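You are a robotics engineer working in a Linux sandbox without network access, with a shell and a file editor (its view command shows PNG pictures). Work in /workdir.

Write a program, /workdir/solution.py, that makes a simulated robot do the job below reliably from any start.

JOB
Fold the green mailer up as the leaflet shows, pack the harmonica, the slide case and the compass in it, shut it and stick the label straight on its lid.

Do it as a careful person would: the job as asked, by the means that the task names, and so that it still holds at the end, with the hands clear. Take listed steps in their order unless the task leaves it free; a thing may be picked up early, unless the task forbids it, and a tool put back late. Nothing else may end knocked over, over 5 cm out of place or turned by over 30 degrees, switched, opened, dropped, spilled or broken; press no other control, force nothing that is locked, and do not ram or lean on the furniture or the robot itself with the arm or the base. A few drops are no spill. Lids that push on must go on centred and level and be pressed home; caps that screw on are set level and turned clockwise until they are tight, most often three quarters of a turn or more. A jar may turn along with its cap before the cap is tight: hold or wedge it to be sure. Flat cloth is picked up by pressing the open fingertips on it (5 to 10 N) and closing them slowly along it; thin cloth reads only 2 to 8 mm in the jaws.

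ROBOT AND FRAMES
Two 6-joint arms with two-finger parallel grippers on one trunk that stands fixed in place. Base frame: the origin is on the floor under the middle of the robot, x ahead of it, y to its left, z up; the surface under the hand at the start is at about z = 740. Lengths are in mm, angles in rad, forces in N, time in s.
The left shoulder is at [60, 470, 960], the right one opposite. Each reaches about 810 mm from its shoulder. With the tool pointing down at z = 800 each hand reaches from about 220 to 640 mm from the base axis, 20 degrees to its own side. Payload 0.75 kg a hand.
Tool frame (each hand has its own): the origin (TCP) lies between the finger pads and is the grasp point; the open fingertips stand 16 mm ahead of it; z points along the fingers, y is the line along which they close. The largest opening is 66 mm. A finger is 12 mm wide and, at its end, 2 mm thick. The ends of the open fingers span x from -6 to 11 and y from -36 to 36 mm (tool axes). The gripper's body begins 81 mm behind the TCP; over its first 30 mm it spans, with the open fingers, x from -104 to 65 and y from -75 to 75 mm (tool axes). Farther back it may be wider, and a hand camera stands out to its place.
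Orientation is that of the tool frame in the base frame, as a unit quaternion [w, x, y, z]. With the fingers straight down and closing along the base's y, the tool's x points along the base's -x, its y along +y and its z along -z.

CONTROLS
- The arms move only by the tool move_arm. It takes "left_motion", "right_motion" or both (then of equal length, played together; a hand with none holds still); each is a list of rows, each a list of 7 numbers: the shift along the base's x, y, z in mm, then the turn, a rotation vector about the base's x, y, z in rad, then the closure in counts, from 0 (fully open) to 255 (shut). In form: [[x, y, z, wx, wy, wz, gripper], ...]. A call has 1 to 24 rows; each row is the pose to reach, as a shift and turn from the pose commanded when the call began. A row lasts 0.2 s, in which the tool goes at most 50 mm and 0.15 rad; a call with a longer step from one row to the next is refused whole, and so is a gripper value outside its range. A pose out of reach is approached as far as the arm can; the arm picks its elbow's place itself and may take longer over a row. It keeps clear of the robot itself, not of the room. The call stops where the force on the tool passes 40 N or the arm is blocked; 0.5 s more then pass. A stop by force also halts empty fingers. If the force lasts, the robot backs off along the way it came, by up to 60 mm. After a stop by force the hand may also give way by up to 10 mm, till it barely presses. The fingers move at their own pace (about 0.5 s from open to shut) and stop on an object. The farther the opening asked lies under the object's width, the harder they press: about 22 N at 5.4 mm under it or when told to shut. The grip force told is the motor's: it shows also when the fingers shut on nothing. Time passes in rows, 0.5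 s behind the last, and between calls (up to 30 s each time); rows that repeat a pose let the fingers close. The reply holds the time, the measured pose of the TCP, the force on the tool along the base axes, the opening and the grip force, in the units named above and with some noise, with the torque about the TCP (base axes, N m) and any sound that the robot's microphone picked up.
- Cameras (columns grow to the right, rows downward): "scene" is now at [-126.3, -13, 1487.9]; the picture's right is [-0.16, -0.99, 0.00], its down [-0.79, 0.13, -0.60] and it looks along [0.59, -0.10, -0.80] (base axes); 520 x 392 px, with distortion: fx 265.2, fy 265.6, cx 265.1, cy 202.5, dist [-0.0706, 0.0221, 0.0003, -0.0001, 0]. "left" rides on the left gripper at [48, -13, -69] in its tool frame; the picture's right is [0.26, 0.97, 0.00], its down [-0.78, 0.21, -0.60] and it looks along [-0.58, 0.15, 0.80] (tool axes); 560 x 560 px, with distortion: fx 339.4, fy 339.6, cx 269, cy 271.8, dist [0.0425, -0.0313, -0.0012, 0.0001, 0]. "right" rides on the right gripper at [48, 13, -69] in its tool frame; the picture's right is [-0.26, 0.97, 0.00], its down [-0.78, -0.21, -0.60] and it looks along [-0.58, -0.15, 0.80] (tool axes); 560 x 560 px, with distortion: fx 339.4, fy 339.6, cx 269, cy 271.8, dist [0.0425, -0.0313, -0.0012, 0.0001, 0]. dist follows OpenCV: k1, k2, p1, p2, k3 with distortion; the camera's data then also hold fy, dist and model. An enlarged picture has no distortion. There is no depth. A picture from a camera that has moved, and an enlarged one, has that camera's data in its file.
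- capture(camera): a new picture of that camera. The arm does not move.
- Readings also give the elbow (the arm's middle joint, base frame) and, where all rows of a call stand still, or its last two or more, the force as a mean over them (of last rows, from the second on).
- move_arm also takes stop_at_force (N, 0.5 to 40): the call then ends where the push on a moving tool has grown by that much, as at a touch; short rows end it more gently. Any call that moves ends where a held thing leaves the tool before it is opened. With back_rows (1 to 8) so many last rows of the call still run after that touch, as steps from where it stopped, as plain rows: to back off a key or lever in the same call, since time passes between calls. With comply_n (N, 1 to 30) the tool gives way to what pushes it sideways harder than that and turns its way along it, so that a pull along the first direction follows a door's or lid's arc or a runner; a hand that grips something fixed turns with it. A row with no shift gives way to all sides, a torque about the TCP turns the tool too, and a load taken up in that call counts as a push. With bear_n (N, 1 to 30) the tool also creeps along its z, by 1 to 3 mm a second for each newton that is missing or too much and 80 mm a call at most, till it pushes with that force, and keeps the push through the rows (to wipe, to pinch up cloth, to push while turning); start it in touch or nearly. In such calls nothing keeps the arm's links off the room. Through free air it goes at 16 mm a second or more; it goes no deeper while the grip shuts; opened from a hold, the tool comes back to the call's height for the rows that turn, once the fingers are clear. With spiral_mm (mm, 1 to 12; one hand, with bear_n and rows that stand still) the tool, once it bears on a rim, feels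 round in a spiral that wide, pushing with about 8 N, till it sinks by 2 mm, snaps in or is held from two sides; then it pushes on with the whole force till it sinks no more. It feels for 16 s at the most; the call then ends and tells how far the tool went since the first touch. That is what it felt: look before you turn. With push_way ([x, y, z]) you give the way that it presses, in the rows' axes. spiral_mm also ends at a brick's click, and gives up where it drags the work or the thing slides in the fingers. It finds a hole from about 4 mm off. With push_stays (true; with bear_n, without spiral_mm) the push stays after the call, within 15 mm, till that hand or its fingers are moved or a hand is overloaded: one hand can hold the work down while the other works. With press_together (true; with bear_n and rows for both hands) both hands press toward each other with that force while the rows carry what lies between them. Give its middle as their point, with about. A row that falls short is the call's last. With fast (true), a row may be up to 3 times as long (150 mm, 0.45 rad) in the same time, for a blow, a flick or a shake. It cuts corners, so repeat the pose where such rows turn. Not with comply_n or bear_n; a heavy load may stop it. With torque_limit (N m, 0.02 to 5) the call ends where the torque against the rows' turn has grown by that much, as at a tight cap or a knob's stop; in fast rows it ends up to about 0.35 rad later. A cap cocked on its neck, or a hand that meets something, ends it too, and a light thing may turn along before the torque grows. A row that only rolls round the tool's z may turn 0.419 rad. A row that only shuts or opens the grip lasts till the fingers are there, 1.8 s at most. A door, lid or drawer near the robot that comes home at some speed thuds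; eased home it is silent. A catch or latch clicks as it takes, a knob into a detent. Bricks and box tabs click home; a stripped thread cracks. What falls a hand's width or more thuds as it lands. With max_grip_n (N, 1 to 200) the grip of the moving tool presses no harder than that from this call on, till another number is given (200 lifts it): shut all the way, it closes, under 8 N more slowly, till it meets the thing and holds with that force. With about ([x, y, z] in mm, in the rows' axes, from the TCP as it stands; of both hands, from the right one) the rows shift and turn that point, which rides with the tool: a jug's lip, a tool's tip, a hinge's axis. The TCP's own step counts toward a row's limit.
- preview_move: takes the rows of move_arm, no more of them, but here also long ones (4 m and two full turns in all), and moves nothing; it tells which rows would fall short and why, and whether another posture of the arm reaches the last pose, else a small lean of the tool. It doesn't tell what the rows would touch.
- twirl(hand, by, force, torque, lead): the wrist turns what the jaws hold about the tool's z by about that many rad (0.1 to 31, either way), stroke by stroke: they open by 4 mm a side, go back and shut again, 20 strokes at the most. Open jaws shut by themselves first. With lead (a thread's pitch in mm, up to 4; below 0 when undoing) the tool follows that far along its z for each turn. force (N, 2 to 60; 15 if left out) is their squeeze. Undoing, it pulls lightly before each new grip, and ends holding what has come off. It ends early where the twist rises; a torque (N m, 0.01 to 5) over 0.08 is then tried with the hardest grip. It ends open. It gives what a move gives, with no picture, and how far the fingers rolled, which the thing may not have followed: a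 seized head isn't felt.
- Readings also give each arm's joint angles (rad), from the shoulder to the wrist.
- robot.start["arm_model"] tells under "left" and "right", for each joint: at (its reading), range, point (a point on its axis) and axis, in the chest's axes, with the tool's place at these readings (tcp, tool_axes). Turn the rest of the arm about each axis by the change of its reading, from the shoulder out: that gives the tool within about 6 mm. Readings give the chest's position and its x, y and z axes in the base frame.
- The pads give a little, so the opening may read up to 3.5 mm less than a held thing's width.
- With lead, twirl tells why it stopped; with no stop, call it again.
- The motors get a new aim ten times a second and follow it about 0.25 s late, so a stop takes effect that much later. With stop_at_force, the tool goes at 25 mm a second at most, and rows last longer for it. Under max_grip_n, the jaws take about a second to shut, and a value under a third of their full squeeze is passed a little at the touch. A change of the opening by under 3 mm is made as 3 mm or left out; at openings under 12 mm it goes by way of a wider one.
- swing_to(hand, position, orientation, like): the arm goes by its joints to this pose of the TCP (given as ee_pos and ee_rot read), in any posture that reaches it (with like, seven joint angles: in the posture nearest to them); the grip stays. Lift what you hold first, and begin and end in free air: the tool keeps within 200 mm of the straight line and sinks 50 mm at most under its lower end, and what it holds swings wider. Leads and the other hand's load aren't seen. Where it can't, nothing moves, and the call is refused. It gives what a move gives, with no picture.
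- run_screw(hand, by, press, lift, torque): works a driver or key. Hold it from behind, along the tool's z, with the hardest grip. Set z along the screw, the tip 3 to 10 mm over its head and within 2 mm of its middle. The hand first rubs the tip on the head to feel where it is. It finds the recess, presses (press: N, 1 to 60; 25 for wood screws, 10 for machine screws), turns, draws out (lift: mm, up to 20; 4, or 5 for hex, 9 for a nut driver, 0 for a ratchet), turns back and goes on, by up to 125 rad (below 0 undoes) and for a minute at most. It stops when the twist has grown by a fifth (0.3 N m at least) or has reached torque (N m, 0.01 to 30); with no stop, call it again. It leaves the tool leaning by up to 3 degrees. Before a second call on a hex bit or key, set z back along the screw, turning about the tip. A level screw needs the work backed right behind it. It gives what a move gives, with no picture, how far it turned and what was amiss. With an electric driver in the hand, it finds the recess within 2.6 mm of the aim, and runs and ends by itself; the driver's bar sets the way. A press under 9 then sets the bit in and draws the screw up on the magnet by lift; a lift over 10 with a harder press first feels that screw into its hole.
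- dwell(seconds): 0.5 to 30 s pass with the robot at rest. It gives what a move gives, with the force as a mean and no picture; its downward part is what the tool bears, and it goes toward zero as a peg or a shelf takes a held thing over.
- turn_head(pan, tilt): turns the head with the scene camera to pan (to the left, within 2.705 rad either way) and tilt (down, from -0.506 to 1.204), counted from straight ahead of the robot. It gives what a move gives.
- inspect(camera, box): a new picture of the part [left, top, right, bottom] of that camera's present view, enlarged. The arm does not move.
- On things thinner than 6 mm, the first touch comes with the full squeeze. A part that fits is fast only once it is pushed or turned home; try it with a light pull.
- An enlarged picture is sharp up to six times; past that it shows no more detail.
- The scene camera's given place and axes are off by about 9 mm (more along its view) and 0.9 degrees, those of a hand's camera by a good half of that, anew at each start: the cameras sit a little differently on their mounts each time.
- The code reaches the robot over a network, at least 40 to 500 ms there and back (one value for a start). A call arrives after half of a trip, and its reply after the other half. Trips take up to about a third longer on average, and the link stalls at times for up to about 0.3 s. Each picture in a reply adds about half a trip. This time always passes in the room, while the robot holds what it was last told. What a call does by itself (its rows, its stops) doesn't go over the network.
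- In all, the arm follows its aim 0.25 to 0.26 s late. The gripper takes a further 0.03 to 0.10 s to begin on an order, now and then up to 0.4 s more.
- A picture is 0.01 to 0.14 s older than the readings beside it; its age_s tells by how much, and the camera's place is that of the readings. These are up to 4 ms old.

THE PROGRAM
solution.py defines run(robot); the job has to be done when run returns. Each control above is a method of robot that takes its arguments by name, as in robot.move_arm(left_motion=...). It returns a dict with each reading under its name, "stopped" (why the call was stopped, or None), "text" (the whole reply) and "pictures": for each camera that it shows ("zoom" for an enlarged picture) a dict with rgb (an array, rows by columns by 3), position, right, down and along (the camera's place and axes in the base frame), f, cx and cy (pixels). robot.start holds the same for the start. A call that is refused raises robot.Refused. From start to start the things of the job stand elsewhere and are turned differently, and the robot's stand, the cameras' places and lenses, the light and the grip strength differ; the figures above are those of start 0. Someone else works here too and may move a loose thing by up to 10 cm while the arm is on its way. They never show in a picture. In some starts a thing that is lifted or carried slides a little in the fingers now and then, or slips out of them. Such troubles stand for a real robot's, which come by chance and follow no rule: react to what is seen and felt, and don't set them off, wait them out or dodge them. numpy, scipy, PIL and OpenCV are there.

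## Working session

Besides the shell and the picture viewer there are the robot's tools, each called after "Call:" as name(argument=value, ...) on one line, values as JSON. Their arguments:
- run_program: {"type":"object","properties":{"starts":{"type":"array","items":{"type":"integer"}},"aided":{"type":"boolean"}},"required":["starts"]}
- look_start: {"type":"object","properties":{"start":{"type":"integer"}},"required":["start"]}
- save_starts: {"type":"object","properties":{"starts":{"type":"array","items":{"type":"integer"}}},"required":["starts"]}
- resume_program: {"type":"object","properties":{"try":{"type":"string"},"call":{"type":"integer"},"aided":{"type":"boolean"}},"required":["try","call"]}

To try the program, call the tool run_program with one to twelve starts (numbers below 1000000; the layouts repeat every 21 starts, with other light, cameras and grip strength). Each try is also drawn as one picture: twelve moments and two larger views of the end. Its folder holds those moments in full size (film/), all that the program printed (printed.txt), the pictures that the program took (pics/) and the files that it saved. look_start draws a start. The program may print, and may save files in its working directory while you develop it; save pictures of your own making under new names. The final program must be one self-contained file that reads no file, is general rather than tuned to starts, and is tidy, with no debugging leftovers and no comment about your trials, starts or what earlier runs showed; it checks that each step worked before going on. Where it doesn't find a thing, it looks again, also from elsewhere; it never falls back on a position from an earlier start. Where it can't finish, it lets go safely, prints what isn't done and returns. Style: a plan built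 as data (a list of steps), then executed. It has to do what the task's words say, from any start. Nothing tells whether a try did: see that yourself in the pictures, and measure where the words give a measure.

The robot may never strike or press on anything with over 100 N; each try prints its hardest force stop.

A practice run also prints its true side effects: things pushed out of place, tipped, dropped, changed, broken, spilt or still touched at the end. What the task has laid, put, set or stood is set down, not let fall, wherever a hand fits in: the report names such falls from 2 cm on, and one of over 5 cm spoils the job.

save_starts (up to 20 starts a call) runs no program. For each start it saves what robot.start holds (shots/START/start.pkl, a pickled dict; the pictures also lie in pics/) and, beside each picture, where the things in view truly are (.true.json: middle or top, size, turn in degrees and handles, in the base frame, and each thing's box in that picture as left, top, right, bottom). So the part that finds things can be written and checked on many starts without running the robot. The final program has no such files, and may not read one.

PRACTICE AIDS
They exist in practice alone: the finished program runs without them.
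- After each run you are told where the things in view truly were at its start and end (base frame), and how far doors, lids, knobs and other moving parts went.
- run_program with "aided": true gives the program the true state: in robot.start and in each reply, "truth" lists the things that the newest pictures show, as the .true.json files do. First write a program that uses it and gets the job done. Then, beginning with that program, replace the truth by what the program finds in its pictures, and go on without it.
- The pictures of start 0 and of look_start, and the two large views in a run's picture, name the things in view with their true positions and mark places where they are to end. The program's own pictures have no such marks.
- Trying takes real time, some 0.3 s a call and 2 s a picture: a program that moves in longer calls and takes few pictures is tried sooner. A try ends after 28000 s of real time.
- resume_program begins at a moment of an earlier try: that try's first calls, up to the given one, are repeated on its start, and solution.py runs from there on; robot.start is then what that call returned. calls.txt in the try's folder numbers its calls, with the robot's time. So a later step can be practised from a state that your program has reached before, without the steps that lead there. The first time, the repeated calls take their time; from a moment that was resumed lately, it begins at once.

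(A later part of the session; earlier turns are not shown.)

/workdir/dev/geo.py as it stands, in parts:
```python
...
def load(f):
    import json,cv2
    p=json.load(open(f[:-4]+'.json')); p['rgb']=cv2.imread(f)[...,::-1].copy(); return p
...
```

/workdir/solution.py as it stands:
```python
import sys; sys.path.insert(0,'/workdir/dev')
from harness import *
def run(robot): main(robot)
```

```bash
cd /workdir; cat src/75_packing.py src/80_lid.py src/85_label.py src/90_plan.py; cat dev/harness.py
```

```text
# ---------------------------------------------------------------- step: pack an item

Place = namedtuple("Place", "tip picked laid turns")
ALONG, CROSSWISE = leaning(0, 0, 0), rot_x(10) @ sideways(0, True)
PLACES = {
    "harmonica": Place((0, 33, 16), ALONG, rot_x(30) @ ALONG, (0, 180)),
    "slide case": Place((-32, -16, 10), CROSSWISE, CROSSWISE, range(0, 360, 90)),
    "compass": Place((35, -16, 10), CROSSWISE, CROSSWISE, range(0, 360, 30)),
}
OVER_MAILER = Aim(np.array([0, -25, 130.0]), rot_x(15) @ sideways(0, True), OPEN)
GRASP_HEIGHT, GENTLE_GRIP = 6.0, 13
CLOSE_FIT, EXPECTED_FIT = .42, .22  # how well a hand camera's view has to fit: anywhere, and where the item should be


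def best_grasp(job, name, block):
    """The grasp in the item's own frame that leaves the joints and the fingers the most room."""
    others = cKDTree(np.vstack([card_points(job.pose, job.state),
                                *[thing.points() for n, thing in job.things.items() if n not in (name, "board")]]))
    balls = hand_balls(OPEN)

    def merit(grasp):
        aim = grasp.based(block.pose, RIGHT)
        room = (free_room(others, aim.tip + (balls[:, :3] - TIP) @ aim.axes.T) - balls[:, 3]).min()
        return min(freedom(RIGHT, [aim, aim.shifted(100 * UP)]), 20 + 2 * room)

    return max((Aim(np.array([0, 0, block.base + GRASP_HEIGHT]), rot_z(turn) @ PLACES[name].picked, OPEN)
                for turn in PLACES[name].turns), key=merit)


def seen_at(view, name, place, tolerance):
    seen = find_item(view, name, around(place, max(ITEMS[name].size) / 2 + 25), EXPECTED_FIT)
    return seen if seen and np.linalg.norm(seen.pose[:2] - place[:2]) < tolerance else None


def holds(job, name):
    return abs(job.rig.arms[RIGHT].width - ITEMS[name].size[1]) < 6


def pick(job, name):
    """Take an item, after a last look at it from close by."""
    block = job.locate_item(name)
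    grasp = best_grasp(job, name, block)
    job.travel(RIGHT, grasp.shifted(90 * UP), pose=block.pose)
    job.move(RIGHT, grasp.shifted(70 * UP), grasp.shifted(26 * UP), pose=block.pose, step=20)
    seen = seen_at(job.hand_picture(RIGHT), name, block.pose, 12)
    note(job, name, block, seen)
    demand(seen, f"the {name} was moved")
    symmetry = np.radians(PLACES[name].turns[1])
    turned = 0 if ITEMS[name].round else (seen.pose[2] - block.pose[2] + symmetry / 2) % symmetry - symmetry / 2
    pose = np.r_[seen.pose[:2], block.pose[2] + turned]
    job.move(RIGHT, grasp.shifted(18 * UP), grasp, pose=pose, step=6)
    job.move(RIGHT, grasp.opened(0), pose=pose, hold=3, max_grip_n=GENTLE_GRIP)
    demand(holds(job, name), f"the {name} is not between the fingers")
    del job.things[name]
    job.load[RIGHT], job.taken_from = [(x, 0, 13, 30) for x in (-30, 0, 30)], job.rig.arms[RIGHT].aim
    job.move(RIGHT, grasp.opened(0).shifted(110 * UP), pose=pose, step=20)


def release(job, opening, way):
    """Open the right hand and take it away, along its fingers."""
    arm = job.rig.arms[RIGHT]
    job.rig.move({RIGHT: [arm.aim.opened(opening)]}, hold=2, max_grip_n=200)
    job.load[RIGHT], job.taken_from = (), None
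    job.rig.move({RIGHT: [arm.aim.backed(way)]}, step=20)


def offset_in_hand(job, name):
    """How far the held item has slid from between the fingertips, in the mailer's axes."""
    view, hand = job.hand_picture(RIGHT), job.rig.arms[RIGHT].true_aim()
    rot = PLACES[name].picked @ hand.axes.T
    view = placed(view, rot @ (view["position"] - hand.tip) + (TABLE + GRASP_HEIGHT) * UP, rot @ camera_axes(view))
    fit, x, y, _ = match_item(view, ITEMS[name], around((0, 0), 80), 0, [0], 1)
    note(job, 'in hand', fit, x, y)
    return np.array([x, y, 0]) * (fit > CLOSE_FIT and np.hypot(x, y) > 5)


def lies_in_mailer(job, name):
    job.travel(RIGHT, OVER_MAILER)
    job.move(RIGHT, OVER_MAILER)
    view = job.hand_picture(RIGHT)
    seen = (seen_at(view, name, to_world(job.pose, PLACES[name].tip), 20)
            or find_item(view, name, around(job.pose, 100), CLOSE_FIT))
    note(job, name, seen and to_local(job.pose, [*seen.pose[:2], 0]), seen)
    return seen and (abs(to_local(job.pose, [*seen.pose[:2], 0])[:2]) < (85, 52)).all()


def pack(job, name):
    if name not in job.things and lies_in_mailer(job, name):
        return
    laid = Aim(np.array(PLACES[name].tip, float), PLACES[name].laid, 0)
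    make_room(job, (RIGHT, [laid, laid.backed(125)]), *lid_work())
    pick(job, name)
    job.hover({RIGHT: laid.backed(125)})
    demand(holds(job, name), f"the {name} slipped out")
    laid = laid.shifted(-offset_in_hand(job, name))
    job.move(RIGHT, laid.backed(90), laid.backed(15), step=15)
    job.rig.settle(RIGHT)
    demand(holds(job, name), f"the {name} slipped out")
    job.move(RIGHT, laid, step=5)
    release(job, ITEMS[name].size[1] + 8, 110)
    job.covered = lattice((-65, 65), (-30, 48), (20,))
    demand(lies_in_mailer(job, name), f"the {name} is not in the mailer")

# ---------------------------------------------------------------- steps: the tuck flap and the lid

UPRIGHT = {"back": 90}


def round_flap(angle, width, down=0):
    """The jaws round the tuck flap of the upright lid."""
    rot, shift = fold_frames({**UPRIGHT, "flap": angle})["flap"]
    return Aim(rot @ [0, 239.5, CARD / 2] + shift, rot @ rot_x(-90) @ leaning(0, 28, 0), width, -down * UP)


def over_corner(lid, flap, down, back=22, gap=0, tilt=None, width=None):
    """One fingertip on the lid, back mm from the flap's crease. Unless the hand's tilt and
    opening are given, the other one is on the flap and holds it at its angle."""
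    folds = {**UPRIGHT, "lid": lid, "flap": flap}
    on_lid = on_panel(folds, "lid", 0, 224.5 - back, -CARD / 2 - gap)
    if tilt is None:
        span = on_lid - on_panel(folds, "flap", 0, 224.5 + 34, -CARD / 2)
        tilt, width = np.degrees(np.arctan2(span[2], span[1])), np.linalg.norm(span)
    return by_finger(on_lid, rot_x(tilt) @ ALONG, width, rot_x(tilt) @ DEEP, -down * UP)


def onto_corner(lid):
    return [over_corner(lid + more, 60, down, back, gap, lid, width) for more, down, back, gap, width in (
        (0, 0, -45, 3, 38), (2, 2, -20, 3, 38), (5, 5, 0, 3, 42), (10, 8, 20, 2, 42))]


def tucking(lid):
    return over_corner(lid, 118, np.interp(lid, (13, 50), (9, 5)))


CLOSING = [over_corner(71, 105, 4, tilt=35, width=55), over_corner(74, 100, 4, tilt=10, width=OPEN),
           over_corner(90, 90, 4, tilt=10, width=OPEN), over_corner(90, 90, 12, tilt=10, width=OPEN)]


def lid_work():
    return [(RIGHT, [round_flap(0, 40).backed(80), *[round_flap(a, 0) for a in (0, 50, 102)]]),
            (RIGHT, [onto_corner(0)[0].backed(35), *map(tucking, (13, 36, 68)), *CLOSING[:3]])]


def fold_flap(job):
    make_room(job, *lid_work())
    job.hover({RIGHT: round_flap(0, 40).backed(80)})
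    job.move(RIGHT, round_flap(0, 40).backed(62), round_flap(0, 40), step=15)
    job.rig.settle(RIGHT)
    job.move(RIGHT, round_flap(0, 0), hold=4, max_grip_n=22)
    demand(1 < job.rig.arms[RIGHT].width < 7, "the flap is not between the fingers")
    job.move(RIGHT, *[round_flap(a, 0, 6) for a in np.linspace(0, 102, 10)], step=6, turn=.06)
    job.rig.wait(16)
    job.move(RIGHT, *[round_flap(a, 0, 4) for a in np.linspace(102, 70, 5)], round_flap(68, 0), step=6, turn=.08)
    job.move(RIGHT, round_flap(68, 24), hold=1, max_grip_n=200)
    job.move(RIGHT, round_flap(68, 24).backed(70), step=20)
    job.state["flap"] = 58
    job.park()
    job.look("flap", lid=5)
    demand(job.state["flap"] > 40, "the flap springs back too far")


def tuck_flap(job, lid):
    """Grip lid and flap over their corner, which holds the flap in, and bring both down into the mailer."""
    above, *way = onto_corner(lid)
    job.hover({RIGHT: above.backed(35)})
    job.move(RIGHT, above.backed(20), above, step=15)
    job.rig.settle(RIGHT)
    job.move(RIGHT, *way, step=6); peek(job, 'down')
    job.move(RIGHT, tucking(lid + 13), step=3); peek(job, 'grip')
    job.move(RIGHT, *map(tucking, np.linspace(lid + 13, 68, 8)), step=6, turn=.06); peek(job, '68')
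    job.move(RIGHT, CLOSING[0], step=4)


def shut_lid(job):
    make_room(job, *lid_work())
    if job.state["lid"] < 62:
        tuck_flap(job, min(job.state["lid"], 46))
    else:
        job.hover({RIGHT: CLOSING[1].shifted(50 * UP)})
    job.move(RIGHT, *CLOSING[1:], step=4); peek(job, 'shut')
    job.rig.wait(15)
    job.move(RIGHT, job.here(RIGHT).pushing((0, 0, 0)).shifted(70 * UP), step=10)
    job.state.update(lid=90, flap=90)
    job.park()
    job.look("lid")
    demand(job.state["lid"] > 85, "the lid does not stay shut")
    job.covered = lattice((-33, 33), (-44, 44), (LID_TOP,))


# ---------------------------------------------------------------- steps: the label

LID_TOP = 58.5
LABEL_PLACE = 18 * ACROSS  # right of the lid's middle, as the leaflet shows
Hold = namedtuple("Hold", "aside free swivel")  # where, how far from its end and how slantwise the label is held
MEANT_HOLD = Hold(0, 65.5, 78)
SHOWING, SHOWING_HEIGHT = np.array([330, 0, SQUARE]), 240


def at_label(y, z, width, pitch=58, hold=MEANT_HOLD):
    """The jaws one above the other, pointing along the label, with the lower fingertip at (y, z)."""
    axes = rot_x(-pitch) @ tool_axes([*cos_sin(hold.swivel), 0], -UP)
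    return by_finger(np.array([hold.aside, y, z]), axes, width, -UP)


def laying(hold, slope, lift=0, width=0, back=0):
    """The held end of the label while its far end lies on the lid."""
    cos, sin = cos_sin(slope)
    length = hold.free - np.interp(slope, (9, 34), (1.5, 0))
    aim = at_label(LABEL_SIZE[1] / 2 - length * cos - back, LID_TOP + length * sin + lift, width, 42, hold)
    return aim.shifted(LEFT * LABEL_PLACE)


def dab(y, tilt=42, middle=LABEL_PLACE):
    """The shut fingertips come down on the label's middle line and press."""
    touch = Aim(middle + [0, y, LID_TOP + 3], leaning(0, tilt, 0), 0)
    return [touch.shifted(11 * UP), touch, touch.pushing(-6 * UP)]


def label_seen(job, place, height):
    corners = around(place, 90)
    return find_label(job.zoom_on(corners, height), corners, height)


def take_label(job):
    """Pinch the end that hangs over the feeder, while lifting it."""
    label = job.locate_label()
    job.travel(LEFT, at_label(-55, 150, 50), pose=label)
    job.move(LEFT, at_label(-55, 120, 50), at_label(-52, 62, 50), pose=label, step=20)
    job.rig.settle(LEFT)
    job.move(LEFT, at_label(-32, 62, 50), at_label(-30, 71, 50), at_label(-27, 78, 46), pose=label, step=4)
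    job.move(LEFT, at_label(-27, 82, 20), at_label(-28, 88, 0), pose=label, step=3, hold=4, max_grip_n=20)
    job.move(LEFT, at_label(-32, 105, 0), at_label(-32, 160, 0), pose=label, step=6)


def measure_hold(job):
    """Show the held label to the scene camera."""
    job.load[LEFT] = [(0, 0, 50, 40)]
    job.travel(LEFT, at_label(-28, SHOWING_HEIGHT, 0, 0), pose=SHOWING)
    hand = job.rig.arms[LEFT].true_aim()
    label = label_seen(job, SHOWING, hand.tip[2] - TABLE)
    note(job, label, job.robot.T.get('label'))
    if label is None:
        job.load[LEFT] = ()
        raise Failed("the label is not between the fingers")
    hand = hand.seen_from(label, LEFT)
    return Hold(hand.tip[0], LABEL_SIZE[1] / 2 - hand.tip[1], np.degrees(np.arctan2(*hand.axes[1::-1, 2])))


def lay_label(job):
    """Set the label's far end on the lid, lower the rest, and let go while the other hand holds it down."""
    make_room(job, (LEFT, [laying(MEANT_HOLD, 42, 70), laying(MEANT_HOLD, 9, 0, 14, 30)]), (RIGHT, dab(32) + dab(-33)))
    if label_seen(job, job.pose, LID_TOP) is not None:
        return
    if not job.load[LEFT]:
        take_label(job)
    hold = measure_hold(job); note(job, hold)
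    job.hover({LEFT: laying(hold, 42, 70)})
    job.move(LEFT, laying(hold, 42, 12), step=12)
    job.rig.settle(LEFT)
    job.load[LEFT] = ()
    job.move(LEFT, laying(hold, 42, -2), *[laying(hold, slope) for slope in (34, 26, 18, 9)], step=4)
    job.travel(RIGHT, dab(40)[0].shifted(35 * UP).backed(50))
    job.move(RIGHT, *dab(32), dab(32)[0], *dab(16), step=6, hold=2)
    job.move(LEFT, laying(hold, 9, 0, 14), hold=2, max_grip_n=200)
    job.move(LEFT, laying(hold, 9, 0, 14, 10), laying(hold, 9, 0, 14, 30), step=3)
    job.move(LEFT, laying(hold, 9, 60, 14, 50), step=15)
    job.park(LEFT)
    lift_off(job, RIGHT, approach=70 * UP)
    job.park()
    job.look()
    demand(label_seen(job, job.pose, LID_TOP) is not None, "the label does not lie on the lid")


def press_label(job):
    """Press the label on from its far end to its near one, and see that it lies straight."""
    job.park()
    job.look()
    label = label_seen(job, job.pose, LID_TOP)
    demand(label is not None, "the label does not lie on the lid")
    dabs = [dab(y, 20, np.zeros(3)) for y in np.linspace(33, -33, 8)]
    job.travel(RIGHT, dabs[0][0].shifted(50 * UP), pose=label)
    for aims in dabs:
        job.move(RIGHT, *aims, pose=label, step=6, hold=2)
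        job.move(RIGHT, aims[0], pose=label)
    lift_off(job, RIGHT, approach=60 * UP)
    job.park()
    job.look()
    label = label_seen(job, job.pose, LID_TOP)
    note(job, label, job.pose, job.robot.T.get('label'))
    demand(label is not None and abs(label[2] - job.pose[2]) < np.radians(8), "the label is not straight")
    demand(job.state["lid"] > 85, "the lid has come open")

# ---------------------------------------------------------------- the plan

def let_go(job):
    """Put back what is carried, ease both hands, open what they grip, draw them back and park them."""
    if job.taken_from and job.rig.arms[RIGHT].width > 8:
        job.go(RIGHT, job.taken_from.shifted(110 * UP))
        job.rig.move({RIGHT: [job.taken_from.shifted(15 * UP), job.taken_from.shifted(1 * UP)]}, step=10)
        release(job, OPEN, 60)
    job.load[RIGHT], job.taken_from = (), None
    for side, arm in sorted(job.rig.arms.items(), key=lambda item: -item[1].aim.tip[2]):
        eased = arm.aim.pushing((0, 0, 0))
        if eased.tip[2] < TABLE + 200:
            if arm.squeeze > 4 and not job.load[side]:
                eased = eased.opened(min(OPEN, arm.width + 20))
            job.rig.move({side: [eased]}, hold=2, max_grip_n=200)
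            job.rig.move({side: [arm.aim.backed(40), arm.aim.backed(70).shifted(40 * UP)]}, step=15)
    job.park()


Step = namedtuple("Step", "aim action arguments folds", defaults=((), ()))
PLAN = [
    Step("find the things and calibrate", survey),
    Step("square the blank", square_blank),
    Step("raise the front wall", raise_front, (), ["front"]),
    Step("raise the back wall", raise_back, (), ["back", HANDLE]),
    Step("fold the right ears in", fold_ears, [RIGHT], ["right front ear", "right back ear"]),
    Step("fold the left ears in", fold_ears, [LEFT], ["left front ear", "left back ear"]),
    Step("raise the right side wall", raise_side, [RIGHT], ["right outer", "right roll"]),
    Step("lock the right side wall", lock_side, [RIGHT], ["right outer", "right roll"]),
    Step("raise the left side wall", raise_side, [LEFT], ["left outer", "left roll"]),
    Step("lock the left side wall", lock_side, [LEFT], ["left outer", "left roll"]),
    Step("fold the right wing", fold_wing, [RIGHT], ["right wing"]),
    Step("fold the left wing", fold_wing, [LEFT], ["left wing"]),
    *[Step(f"pack the {name}", pack, [name]) for name in ITEMS],
    Step("fold the tuck flap", fold_flap, (), ["flap"]),
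    Step("shut the lid", shut_lid, (), ["lid", "flap"]),
    Step("lay the label on the lid", lay_label),
    Step("press the label on", press_label),
]
TRIES = 3


def carry_out(job, step):
    for _ in range(TRIES):
        try:
            step.action(job, *step.arguments)
            return True
        except (Failed, job.robot.Refused) as trouble:
            print(f"Trouble while trying to {step.aim}: {trouble}")
        try:
            let_go(job)
            job.look(*step.folds)
        except (Failed, job.robot.Refused) as trouble:
            print(f"Trouble while letting go: {trouble}")
    return False


def run(robot):
    job = Job(robot)
    for number, step in enumerate(PLAN):
        if not carry_out(job, step):
            print("Not done:", "; ".join(step.aim for step in PLAN[number:]))
            return
    print("The mailer is folded, packed, shut and labelled.")
"""logging proxy, truth comparison and snapshots round the program in src/"""
import sys,pickle,re,copy,traceback,time; sys.path.insert(0,'/workdir/dev')
import numpy as np, build
P=build.module(write=False)
np.set_printoptions(precision=1,suppress=True,linewidth=200)
NAMES={'front wall':'front','back wall':'back','lid':'lid','tuck flap':'flap'}
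for h in ('left','right'):
    NAMES.update({h+' front ear':h+' front ear',h+' back ear':h+' back ear',h+' outer wall':h+' outer',h+' lid wing':h+' wing',h+' wall top':h+' rim',h+' inner wall':h+' inner'})
def ab(k): return {'front':'F','back':'B','lid':'L','flap':'T'}.get(k) or (k[0]+'t' if k.endswith('rim') else ''.join(w[0] for w in k.split()))
class Proxy:
    def __init__(s,robot,n=0):
        s.r=robot; s.start=robot.start; s.Refused=robot.Refused; s.n=n; s.log=[]; s.T={}; s.job=None; s.last=dict(robot.start); s.out=open('trace.txt','w'); s.pics=0; s.truth(robot.start)
    def truth(s,r):
        for t in r.get('truth') or []: s.T[t['name'].replace('green mailer ','')]={**t,'n':s.n}
    def trace(s,*a): print(s.n,*a,file=s.out,flush=True)
    def __getattr__(s,name):
        def call(**kw):
            fr=[f for f in traceback.extract_stack() if f.filename=='prog' or f.filename.endswith('solution.py')]
            where='>'.join('%s:%d'%(f.name,f.lineno) for f in fr if f.name not in('run','send','play','move','together','push','set_order','swing','go','travel','call','<module>','attempt','carry_out'))
            r=getattr(s.r,name)(**kw); s.n+=1; s.truth(r); s.last.update(r); J=s.job
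            e=dict(n=s.n,name=name,where=where,time=r.get('time'),text=r['text'],T=copy.deepcopy(s.T) if r.get('truth') else None,pictures={k:{a:b for a,b in v.items() if a!='rgb'} for k,v in r.get('pictures',{}).items()},kw={k:v for k,v in kw.items() if 'motion' not in k})
            if J is not None:
                e.update(state=dict(J.state),scene_error=J.scene_error,errors={k:a.errors for k,a in J.rig.arms.items()},joints={k:np.delete(s.last[h+'_joint angles'],2) for k,h in P.HAND.items()},things=dict((k,tuple(v)) for k,v in J.things.items()),leaflet=J.leaflet[:,0].min(initial=999),shift=getattr(J,'shift',None))
            s.log.append(e)
            extra=' | '.join(l for l in r['text'].split('\n') if l.startswith(('stopped','heard')) or 'out of reach' in l).replace('; the commanded pose is now the measured one','')
            if name in('move_arm','dwell') and J is not None:
                t=''
                for k,h in P.HAND.items():
                    if name=='dwell' or h+'_motion' in kw:
                        a=copy.copy(J.rig.arms[k]); a.read(r); Rb=P.frame(J.pose)[0]; tip=a.true_aim().tip
                        t+=' |%s %s e%s f%s w%.0f/%.0f'%(h[0],P.to_local(J.pose,tip).round().astype(int),(Rb.T@(tip-a.aim.tip)).round(1),(Rb.T@r[h+'_ft_force']).round().astype(int),r[h+'_width'],r[h+'_grasp_force'])
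                s.trace('%.0f'%r['time'],where,t,extra)
            elif name!='swing_to' or extra: s.trace(name,where,extra)
            if extra and 'left the tool' not in extra and 'click' not in extra: print(s.n,where,extra[:150])
            return r
        return call
    def true_state(s):
        o={NAMES[k]:t['now'] for k,t in s.T.items() if k in NAMES and t['n']==s.n and 'now' in t}
        t=s.T.get('green mailer')
        if t: o.update(x=t['centre'][0],y=t['centre'][1],yaw=t['yaw'],tilt=t['tilt'])
        return o
    def compare(s,state):
        o=s.true_state(); sh=getattr(s.job,'shift',np.zeros(3))
        t='%.0f,%.0f,%.1f'%tuple(state[k] for k in P.POSE)
        if 'x' not in o: return t+' '+' '.join('%s=%.0f'%(ab(k),state[k]) for k in P.FOLDS if abs(state[k])>3)
        t+=' d%s%s '%((np.array([state[k]-o[k] for k in P.POSE])-sh),' TILT%d'%o['tilt'] if o['tilt'] else '')
        for k in P.FOLDS:
            w='%d+%d'%(o.get(k[:-4]+'rim',-1),o.get(k[:-4]+'inner',-1)) if 'roll' in k else '%d'%o[k] if k in o else '?'
            if abs(state[k])>3 or w not in('?','0','-1','1','0+0','-1+-1','2','-2'): t+='%s=%.0f/%s '%(ab(k),state[k],w)
        return t
def start(robot,resume=None):
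    """returns the job; resume=(run folder, call)"""
    px=Proxy(robot,resume[1] if resume else 0)
    if resume:
        job=P.Job.__new__(P.Job); job.__dict__.update(pickle.load(open('/workdir/runs/%s/snap_%d.pkl'%resume,'rb'))); job.robot=job.rig.robot=px; job.__dict__.setdefault('taken_from',None); job.__dict__.setdefault('covered',P.NO_POINTS); job.__dict__.setdefault('backdrop',P.NO_POINTS)
        for h in P.HAND.values():
            if h+'_width' not in px.last: px.last.update(job.last)
    else: job=P.Job(px)
    px.job=job; return job
def snap(job,tag=''):
    px=job.robot; job.robot=job.rig.robot=None; job.last={k:v for k,v in px.last.items() if k not in('pictures','arm_model')}
    pickle.dump(dict(job.__dict__),open('snap_%d.pkl'%px.n,'wb')); job.robot=job.rig.robot=px; px.trace('SNAP',tag)
def finish(job): pickle.dump(job.robot.log,open('log.pkl','wb'))
_look=P.Job.look
def look(job,*a,**k):
    _look(job,*a,**k); job.robot.trace('LOOK',job.robot.compare(job.state))
P.Job.look=look
def peek(job,tag=''):
    job.zoom(P.card_points(job.pose,job.state),70); o=job.robot.true_state()
    t=' '.join('%s=%d'%(ab(k) if k not in('x','y','yaw','tilt') else k,v) for k,v in o.items() if abs(v)>=2); job.robot.trace('PEEK',tag,t); return t
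P.peek=peek
P.note=lambda job,*a: job.robot.trace('NOTE',*a)
def true_pose(job):
    import blank
    T={k:v for k,v in job.robot.T.items() if v['n']==job.robot.n}; T['green mailer']=job.robot.T['green mailer']; p=blank.truepose(T); return np.array([p[0],p[1],np.degrees(p[2])])
def main(robot,resume=None,first=0,last=99,tries=None,before=None):
    job=start(robot,resume); px=job.robot
    if tries: P.TRIES=tries
    try:
        if before: before(job)
        for i,step in enumerate(P.PLAN):
            if not first<=i<=last: continue
            snap(job,'%d %s'%(i,step.aim)); n=px.n; ok=P.carry_out(job,step)
            if i==0 and ok:
                job.look()
                if px.T: job.shift=np.array([job.state[k] for k in P.POSE])-true_pose(job)
            line=[l for l in open('trace.txt') if ' LOOK ' in l][-1].split('LOOK')[1].strip()
            px.trace('END',i,step.aim,ok,line)
            if not ok: print('FAILED',i,step.aim,'@%d'%n,line); break
        else: print('ok to',min(last,len(P.PLAN)-1),'@%d'%px.n,line)
        snap(job,'end')
    finally: finish(job)
```

```bash
cd /workdir; cat dev/rolls.py; cat /tmp/e.py; python3 dev/rolls.py 098_start0 098_start1 098_start2 098_start4 098_start5 098_start6 100_start1 100_start3 100_start7 100_start8 100_start9 100_start10
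```

```text
import sys,re
for r in sys.argv[1:]:
    o=r; step=-1
    for l in open('/workdir/runs/%s/trace.txt'%r):
        m=re.search(r'SNAP (\d+)',l)
        if m:
            step=int(m[1])
            if step in(6,8): o+='\n '
        if step in(6,7,8,9):
            s='r' if step<8 else 'l'
            if 'PEEK' in l:
                d=dict(re.findall(r'(\w+)=(-?\d+)',l)); t=l.split()[2]
                if t=='on': o+=' F%s B%s'%(d.get('F'),d.get('B'))
                elif t not in('stroke','back'): o+=' %s:%s/%s/%s'%(t,d.get(s+'o','?'),d.get(s+'t','?'),d.get(s+'i','?'))
            elif 'click' in l: o+=' CLICK%d'%l.count('click')
    print(o)
import sys,pickle,re
import numpy as np
for r in sys.argv[1:]:
    L={e['n']:e for e in pickle.load(open('/workdir/runs/%s/log.pkl'%r,'rb'))}; txt=open('/workdir/runs/%s/trace.txt'%r).read()
    seg=txt[txt.index('END 6 '):txt.index('END 7 ')]; print(r); seen=set()
    for n,tag in re.findall(r'(\d+) PEEK (\S+)',seg):
        if tag in seen or tag not in('on','up','50','level','32'): continue
        seen.add(tag); T=L[int(n)]['T']; o=' %-5s'%tag
        for k in ('right front ear','right back ear','left front ear','left back ear'):
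            t=T.get(k); o+=' | %s %s z%s'%((int(t['now']),t['tilt'],int(t['foot_top_z'][1])-740)) if t and t['n']==int(n) else ' | -        '
        o+='  rim %s box tilt %s'%(T['right wall top']['now'] if T['right wall top']['n']==int(n) else '?',T['green mailer']['tilt'])
        print(o)
print(T['right front ear'])
098_start0
  90:91/4/18 F87 B92 up:90/10/27 50:90/37/40 level:90/79/40 32:90/98/54 shut:90/70/109 5:89/71/109 CLICK2 -2:90/79/100
  90:90/7/15 up:90/13/27 50:90/55/29 level:89/98/28 32:89/98/57 shut:90/70/109 5:89/71/109 -2:90/78/101 CLICK2 -8:90/80/100
098_start1
  90:91/3/14 F85 B91 up:90/11/24 50:90/22/59 level:90/21/102 32:89/17/134 shut:90/57/122 5:90/59/120 -2:90/60/119 -8:90/61/118 -14:90/61/118 F87 B92 F85 B92
098_start2
  90:90/8/11 F87 B92 up:90/16/19 50:90/51/24 level:89/97/23 32:88/98/55 shut:89/72/107 5:89/73/107 CLICK2 -2:90/80/100
  90:?/8/16 up:90/12/23 50:90/40/33 level:90/82/32 32:89/98/52 shut:89/70/103 5:89/69/108 -2:90/76/104 CLICK2 -8:90/79/100
098_start4
  90:91/4/15 F87 B91 up:90/11/25 50:90/46/31 level:90/87/30 32:88/98/54 shut:89/74/105 5:89/74/105 CLICK2 -2:90/80/99
  90:90/4/15 up:90/11/25 50:90/46/30 level:89/91/27 32:88/98/55 shut:89/75/105 5:89/75/105 CLICK2 -2:90/80/99
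098_start5
  90:91/3/15 F88 B90 up:90/12/25 50:90/45/30 level:90/88/29 32:88/97/55 shut:90/69/110 5:90/69/110 -2:90/76/103 CLICK2 -8:90/79/100
  90:?/3/14 up:90/11/24 50:90/48/29 level:89/93/26 32:88/98/55 shut:89/70/109 5:89/70/109 -2:90/77/103 CLICK2 -8:90/80/100 up:89/79/99 50:89/79/99 level:89/79/99 32:89/79/99 shut:89/80/99 5:89/80/99 -2:90/81/98 -8:90/82/97 -14:90/83/97
098_start6
  90:87/13/2 F86 B91 up:90/23/9 50:90/60/12 level:90/99/14 32:90/99/53 shut:89/72/107 5:89/72/107 CLICK2 -2:90/80/100 F88 B91 F89 B91 up:89/80/99 50:89/80/99 level:89/80/99 32:89/80/99 shut:89/80/99 5:89/80/99 -2:90/82/97 -8:90/84/95 -14:90/86/94
  90:90/7/15 up:90/13/23 50:90/45/30 level:89/89/28 32:88/98/53 shut:89/75/105 5:89/75/105 CLICK2 -2:90/81/99
100_start1
  90:90/7/18 creased:100/16/22 F86 B92 up:85/10/23 50:87/19/55 level:87/18/115 32:90/20/135 shut:90/57/122 5:90/58/120 -2:90/60/119 -8:90/61/118 -14:90/61/118 F85 B91 up:61/34/75 50:87/34/75 level:76/30/91 32:88/44/111 shut:90/58/121 5:90/59/120 -2:90/60/118 -8:90/61/118 -14:90/62/117 F85 B92 up:61/35/75 50:85/31/74 level:80/35/91 32:87/23/122 shut:90/58/121 5:90/59/120 -2:90/60/118 -8:90/61/118 -14:90/61/118
100_start3
  90:88/4/15 creased:101/11/19 F86 B91 up:90/9/22 50:90/37/34 level:89/80/33 32:90/99/51 shut:89/76/94 5:89/72/99 -2:90/72/108 -8:90/78/101 CLICK2 -14:90/79/100
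  90:?/13/6 creased:90/86/6 up:67/66/5 50:71/87/8 level:76/75/38 32:91/6/110 shut:90/60/119 5:90/61/118 -2:90/68/111 -8:90/74/105 CLICK2 -14:90/79/100
100_start7
  90:90/7/13 creased:102/12/13 F88 B92 up:85/10/19 50:87/20/52 level:88/19/111 32:90/19/136 shut:90/56/122 5:90/58/120 -2:90/60/119 -8:90/60/118 -14:90/61/118 F84 B92 up:62/33/74 50:87/31/73 level:81/29/97 32:88/20/125 shut:90/57/121 5:90/58/120 -2:90/60/119 -8:90/61/118 -14:90/61/118 F85 B91 up:60/34/76 50:88/32/75 level:80/37/89 32:88/41/113 shut:90/57/121 5:90/58/121 -2:90/60/118 -8:90/61/117 -14:90/62/117
100_start8
  90:90/4/14 creased:101/10/16 F86 B90 up:90/10/23 50:90/42/30 level:90/85/28 32:90/99/51 shut:89/72/107 5:89/72/107 CLICK2 -2:90/79/100
  90:90/7/12 creased:90/86/13 up:65/65/12 50:70/83/15 level:75/66/48 32:89/-4/121 shut:90/52/124 5:90/57/122 -2:90/60/118 -8:90/61/118 -14:90/62/117 up:60/29/81 50:85/23/72 level:59/27/90 32:76/?/119 shut:74/?/118 5:74/?/118 -2:75/4/114 -8:78/7/110 -14:80/7/109
100_start9
  90:89/14/7 creased:100/27/9 F86 B91 up:90/22/12 50:90/54/17 level:90/97/15 32:90/98/52 shut:90/69/110 5:90/69/110 -2:90/73/106 -8:90/79/101 CLICK2 -14:90/80/100
  90:?/8/16 creased:90/69/20 up:70/57/14 50:75/75/18 level:77/70/44 32:88/76/77 shut:90/70/109 5:90/70/109 -2:90/76/103 CLICK2 -8:90/80/100
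100_start10
  90:89/6/11 creased:102/9/10 F90 B87 up:90/14/18 50:90/48/24 level:89/71/45 32:89/73/80 shut:90/69/110 5:90/69/110 -2:90/72/107 -8:90/74/105 -14:90/75/104 F85 B91 up:61/42/64 50:88/42/64 level:76/39/82 32:87/60/94 shut:90/69/110 5:90/69/110 -2:90/70/109 -8:90/72/107 -14:90/73/106 F86 B92 up:60/42/65 50:87/41/65 level:77/37/85 32:87/60/95 shut:90/68/111 5:90/68/111 -2:90/70/110 -8:90/71/108 -14:90/72/107
```

```bash
cd /workdir; python3 - <<'E'
import pickle
L=pickle.load(open('runs/100_start7/log.pkl','rb'))
es=[e for e in L if e['T'] and 'lock_side' in e['where']]
e=es[3]
print(e['where'],e['n'])
for k,v in e['T'].items(): print(k,v)
E
grep -n "PEEK" runs/100_start7/trace.txt | tail -40
```

```text
lock_side:1587>stand_walls:1544>hover:1072 365
green mailer {'name': 'green mailer', 'centre': [394.0, -55.0, 741.0], 'size': [196.0, 113.0, 3.0], 'yaw': -90.0, 'tilt': 0, 'foot_top_z': [740.0, 743.0], 'n': 365}
harmonica {'name': 'harmonica', 'centre': [600.0, -446.0, 757.0], 'size': [100.0, 27.0, 18.0], 'yaw': -82.0, 'tilt': 0, 'foot_top_z': [748.0, 766.0], 'n': 365}
inside {'name': 'green mailer inside', 'top': [398.0, -55.0, 743.0], 'size': [152.0, 86.0], 'yaw': -90.0, 'n': 365}
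slide case {'name': 'slide case', 'centre': [429.0, -440.0, 756.0], 'size': [54.0, 54.0, 17.0], 'yaw': -81.0, 'tilt': 0, 'foot_top_z': [748.0, 765.0], 'n': 365}
compass {'name': 'compass', 'centre': [517.0, -473.0, 756.0], 'size': [50.0, 50.0, 16.0], 'yaw': -105.0, 'tilt': 0, 'foot_top_z': [748.0, 764.0], 'n': 365}
label {'name': 'label', 'centre': [359.0, 285.0, 815.0], 'size': [50.0, 76.0, 0.0], 'yaw': -89.0, 'tilt': 0, 'foot_top_z': [815.0, 816.0], 'n': 365}
front wall {'name': 'green mailer front wall', 'centre': [327.0, -56.0, 768.0], 'moves': 'turns', 'axis': [-0.01, 1.0, 0.0], 'pivot': [337.0, -55.0, 741.0], 'now': 67.9, 'shut_open': [90.0, 0.0], 'n': 365}
right front ear {'name': 'green mailer right front ear', 'centre': [351.0, -151.0, 777.0], 'handles': [[370.0, -151.0, 780.0]], 'moves': 'turns', 'axis': [-0.38, 0.0, 0.93], 'pivot': [327.0, -150.0, 769.0], 'now': 88.3, 'shut_open': [90.0, 0.0], 'n': 362}
right outer wall {'name': 'green mailer right outer wall', 'centre': [395.0, -168.0, 767.0], 'moves': 'turns', 'axis': [-1.0, -0.01, 0.0], 'pivot': [395.0, -153.0, 741.0], 'now': 59.8, 'shut_open': [90.0, 0.0], 'n': 362}
right wall top {'name': 'green mailer right wall top', 'centre': [395.0, -184.0, 795.0], 'moves': 'turns', 'axis': [-1.0, -0.01, 0.0], 'pivot': [395.0, -182.0, 792.0], 'now': 4.8, 'shut_open': [90.0, 0.0], 'n': 363}
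back wall {'name': 'green mailer back wall', 'centre': [464.0, -54.0, 767.0], 'moves': 'turns', 'axis': [0.01, -1.0, 0.0], 'pivot': [450.0, -54.0, 741.0], 'now': 62.5, 'shut_open': [90.0, 0.0], 'n': 365}
left front ear {'name': 'green mailer left front ear', 'centre': [349.0, 39.0, 777.0], 'handles': [[369.0, 38.0, 780.0]], 'moves': 'turns', 'axis': [0.38, 0.0, -0.93], 'pivot': [325.0, 39.0, 769.0], 'now': 92.4, 'shut_open': [90.0, 0.0], 'n': 365}
right back ear {'name': 'green mailer right back ear', 'centre': [442.0, -150.0, 778.0], 'handles': [[423.0, -151.0, 783.0]], 'moves': 'turns', 'axis': [-0.46, 0.0, -0.89], 'pivot': [465.0, -149.0, 768.0], 'now': 88.6, 'shut_open': [90.0, 0.0], 'n': 362}
right inner wall {'name': 'green mailer right inner wall', 'centre': [395.0, -192.0, 825.0], 'handles': [[395.0, -197.0, 846.0]], 'moves': 'turns', 'axis': [-1.0, -0.01, 0.0], 'pivot': [395.0, -185.0, 798.0], 'now': 11.3, 'shut_open': [90.0, 0.0], 'n': 363}
left outer wall {'name': 'green mailer left outer wall', 'centre': [393.0, 73.0, 742.0], 'moves': 'turns', 'axis': [1.0, 0.01, 0.0], 'pivot': [393.0, 43.0, 741.0], 'now': 0.0, 'shut_open': [90.0, 0.0], 'n': 365}
left wall top {'name': 'green mailer left wall top', 'centre': [392.0, 105.0, 742.0], 'moves': 'turns', 'axis': [1.0, 0.01, 0.0], 'pivot': [392.0, 101.0, 742.0], 'now': 0.2, 'shut_open': [90.0, 0.0], 'n': 365}
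label feeder {'name': 'label feeder', 'centre': [404.0, 286.0, 777.0], 'size': [120.0, 118.0, 75.0], 'yaw': -89.0, 'tilt': 0, 'foot_top_z': [740.0, 815.0], 'n': 364}
left inner wall {'name': 'green mailer left inner wall', 'centre': [392.0, 137.0, 742.0], 'handles': [[392.0, 157.0, 742.0]], 'moves': 'turns', 'axis': [1.0, 0.01, 0.0], 'pivot': [392.0, 108.0, 742.0], 'now': -0.0, 'shut_open': [90.0, 0.0], 'n': 365}
keepsake board {'name': 'keepsake board', 'centre': [515.0, -453.0, 744.0], 'size': [160.0, 260.0, 8.0], 'yaw': -85.0, 'tilt': 0, 'foot_top_z': [740.0, 748.0], 'n': 363}
left back ear {'name': 'green mailer left back ear', 'centre': [440.0, 40.0, 778.0], 'handles': [[421.0, 40.0, 783.0]], 'moves': 'turns', 'axis': [0.46, 0.0, 0.89], 'pivot': [463.0, 41.0, 768.0], 'now': 90.6, 'shut_open': [90.0, 0.0], 'n': 365}
right lid wing {'name': 'green mailer right lid wing', 'centre': [504.0, -162.0, 842.0], 'handles': [[510.0, -182.0, 853.0]], 'moves': 'turns', 'axis': [-0.46, 0.0, -0.89], 'pivot': [503.0, -141.0, 840.0], 'now': 0.1, 'shut_open': [90.0, 0.0], 'n': 362}
left lid wing {'name': 'green mailer left lid wing', 'centre': [502.0, 54.0, 842.0], 'handles': [[507.0, 74.0, 853.0]], 'moves': 'turns', 'axis': [0.46, 0.0, 0.89], 'pivot': [501.0, 33.0, 840.0], 'now': 0.1, 'shut_open': [90.0, 0.0], 'n': 365}
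lid {'name': 'green mailer lid', 'centre': [503.0, -54.0, 842.0], 'moves': 'turns', 'axis': [0.01, -1.0, 0.0], 'pivot': [477.0, -54.0, 793.0], 'now': -0.0, 'shut_open': [90.0, 0.0], 'n': 365}
tuck flap {'name': 'green mailer tuck flap', 'centre': [540.0, -54.0, 913.0], 'handles': [[548.0, -54.0, 928.0]], 'moves': 'turns', 'axis': [0.01, -1.0, 0.0], 'pivot': [528.0, -54.0, 890.0], 'now': -0.0, 'shut_open': [90.0, 0.0], 'n': 365}
mailer leaflet {'name': 'mailer leaflet', 'centre': [760.0, -12.0, 873.0], 'size': [420.0, 193.0, 265.0], 'yaw': -89.0, 'tilt': 0, 'foot_top_z': [740.0, 1005.0], 'n': 223}
248:351 PEEK creased F=72 rfe=144 ro=102 rt=12 B=67 lfe=92 rbe=129 ri=13 lbe=90 x=394 y=-56 yaw=-90
264:369 PEEK stroke F=76 rfe=88 B=72 lfe=89 lbe=90 x=394 y=-55 yaw=-90
268:372 PEEK stroke F=85 B=80 lfe=87 lbe=91 x=394 y=-55 yaw=-90
275:377 PEEK back F=84 B=92 lfe=87 lbe=89 x=393 y=-54 yaw=-89
280:380 PEEK on ears F=88 B=92 lfe=86 lbe=91 x=392 y=-56 yaw=-89
283:386 PEEK up rfe=88 ro=85 rt=10 lfe=87 rbe=89 ri=19 lbe=104 rw=-5 x=396 y=-42 yaw=-91
286:388 PEEK 50 rfe=89 ro=87 rt=20 lfe=87 rbe=89 ri=52 lbe=104 rw=-3 x=396 y=-42 yaw=-91
289:390 PEEK level rfe=89 ro=88 rt=19 lfe=87 rbe=89 ri=111 lbe=105 rw=-2 x=396 y=-42 yaw=-91
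292:392 PEEK 32 rfe=89 ro=90 rt=19 B=91 lfe=86 rbe=90 ri=136 lbe=104 x=396 y=-43 yaw=-90
296:395 PEEK shut rfe=89 ro=90 rt=56 lfe=83 rbe=89 ri=122 lbe=96 x=394 y=-51 yaw=-90
299:397 PEEK 5 rfe=89 ro=90 rt=58 lfe=83 rbe=89 ri=120 lbe=96 x=394 y=-51 yaw=-90
302:399 PEEK -2 rfe=89 ro=90 rt=60 lfe=83 rbe=89 ri=119 lbe=96 x=393 y=-51 yaw=-90
305:401 PEEK -8 rfe=89 ro=90 rt=60 lfe=83 rbe=89 ri=118 lbe=96 x=393 y=-51 yaw=-90
308:403 PEEK -14 rfe=90 ro=90 rt=61 lfe=83 rbe=90 ri=118 lbe=96 x=393 y=-51 yaw=-90
324:424 PEEK stroke F=88 B=88 lfe=80 lbe=90 x=394 y=-52 yaw=-91
328:427 PEEK stroke F=91 B=82 lfe=78 lbe=90 x=395 y=-51 yaw=-91
335:432 PEEK back F=84 B=92 lfe=78 lbe=91 x=395 y=-50 yaw=-92
340:435 PEEK on ears F=84 B=92 lfe=78 lbe=92 x=393 y=-52 yaw=-92
343:441 PEEK up rfe=88 ro=62 rt=33 lfe=79 rbe=88 ri=74 lbe=93 x=393 y=-52 yaw=-92
346:443 PEEK 50 rfe=89 ro=87 rt=31 lfe=79 rbe=89 ri=73 lbe=94 rw=-2 x=393 y=-52 yaw=-92
349:445 PEEK level rfe=88 ro=81 rt=29 lfe=79 rbe=89 ri=97 lbe=95 x=393 y=-51 yaw=-92
352:447 PEEK 32 rfe=89 ro=88 rt=20 lfe=80 rbe=89 ri=125 lbe=96 x=394 y=-51 yaw=-92
357:453 PEEK shut rfe=89 ro=90 rt=57 lfe=80 rbe=89 ri=121 lbe=92 x=393 y=-49 yaw=-92
360:455 PEEK 5 rfe=89 ro=90 rt=58 lfe=80 rbe=89 ri=120 lbe=92 x=393 y=-49 yaw=-92
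363:457 PEEK -2 rfe=89 ro=90 rt=60 lfe=80 rbe=89 ri=119 lbe=92 x=393 y=-49 yaw=-92
366:459 PEEK -8 rfe=90 ro=90 rt=61 lfe=80 rbe=90 ri=118 lbe=92 x=393 y=-49 yaw=-92
369:461 PEEK -14 rfe=90 ro=90 rt=61 lfe=80 rbe=90 ri=118 lbe=92 x=393 y=-49 yaw=-92
385:482 PEEK stroke F=88 B=90 lfe=79 lbe=90 L=-5 x=393 y=-49 yaw=-93
389:485 PEEK stroke F=88 B=88 lfe=78 lbe=89 L=-5 x=394 y=-49 yaw=-93
396:490 PEEK back F=84 B=92 lfe=78 lbe=93 L=-5 x=393 y=-49 yaw=-93
401:493 PEEK on ears F=85 B=91 lfe=78 lbe=93 L=-5 x=391 y=-50 yaw=-93
404:499 PEEK up rfe=87 ro=60 rt=34 lfe=79 rbe=88 ri=76 lbe=95 rw=3 x=391 y=-50 yaw=-93
407:501 PEEK 50 rfe=89 ro=88 rt=32 lfe=80 rbe=89 ri=75 lbe=95 rw=3 x=391 y=-50 yaw=-93
410:503 PEEK level rfe=88 ro=80 rt=37 lfe=80 rbe=89 ri=89 lbe=95 rw=3 x=391 y=-50 yaw=-93
415:508 PEEK 32 F=86 rfe=89 ro=88 rt=41 lfe=80 rbe=89 ri=113 lbe=90 x=392 y=-48 yaw=-93
419:511 PEEK shut rfe=89 ro=90 rt=57 lfe=80 rbe=89 ri=121 lbe=92 x=392 y=-47 yaw=-93
422:513 PEEK 5 rfe=89 ro=90 rt=58 lfe=79 rbe=89 ri=121 lbe=91 x=391 y=-47 yaw=-93
425:515 PEEK -2 rfe=89 ro=90 rt=60 lfe=79 rbe=89 ri=118 lbe=91 x=391 y=-48 yaw=-93
428:517 PEEK -8 rfe=90 ro=90 rt=61 lfe=79 rbe=89 ri=117 lbe=91 x=391 y=-48 yaw=-93
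431:519 PEEK -14 rfe=90 ro=90 rt=62 lfe=80 rbe=90 ri=117 lbe=92 x=392 y=-47 yaw=-93
```

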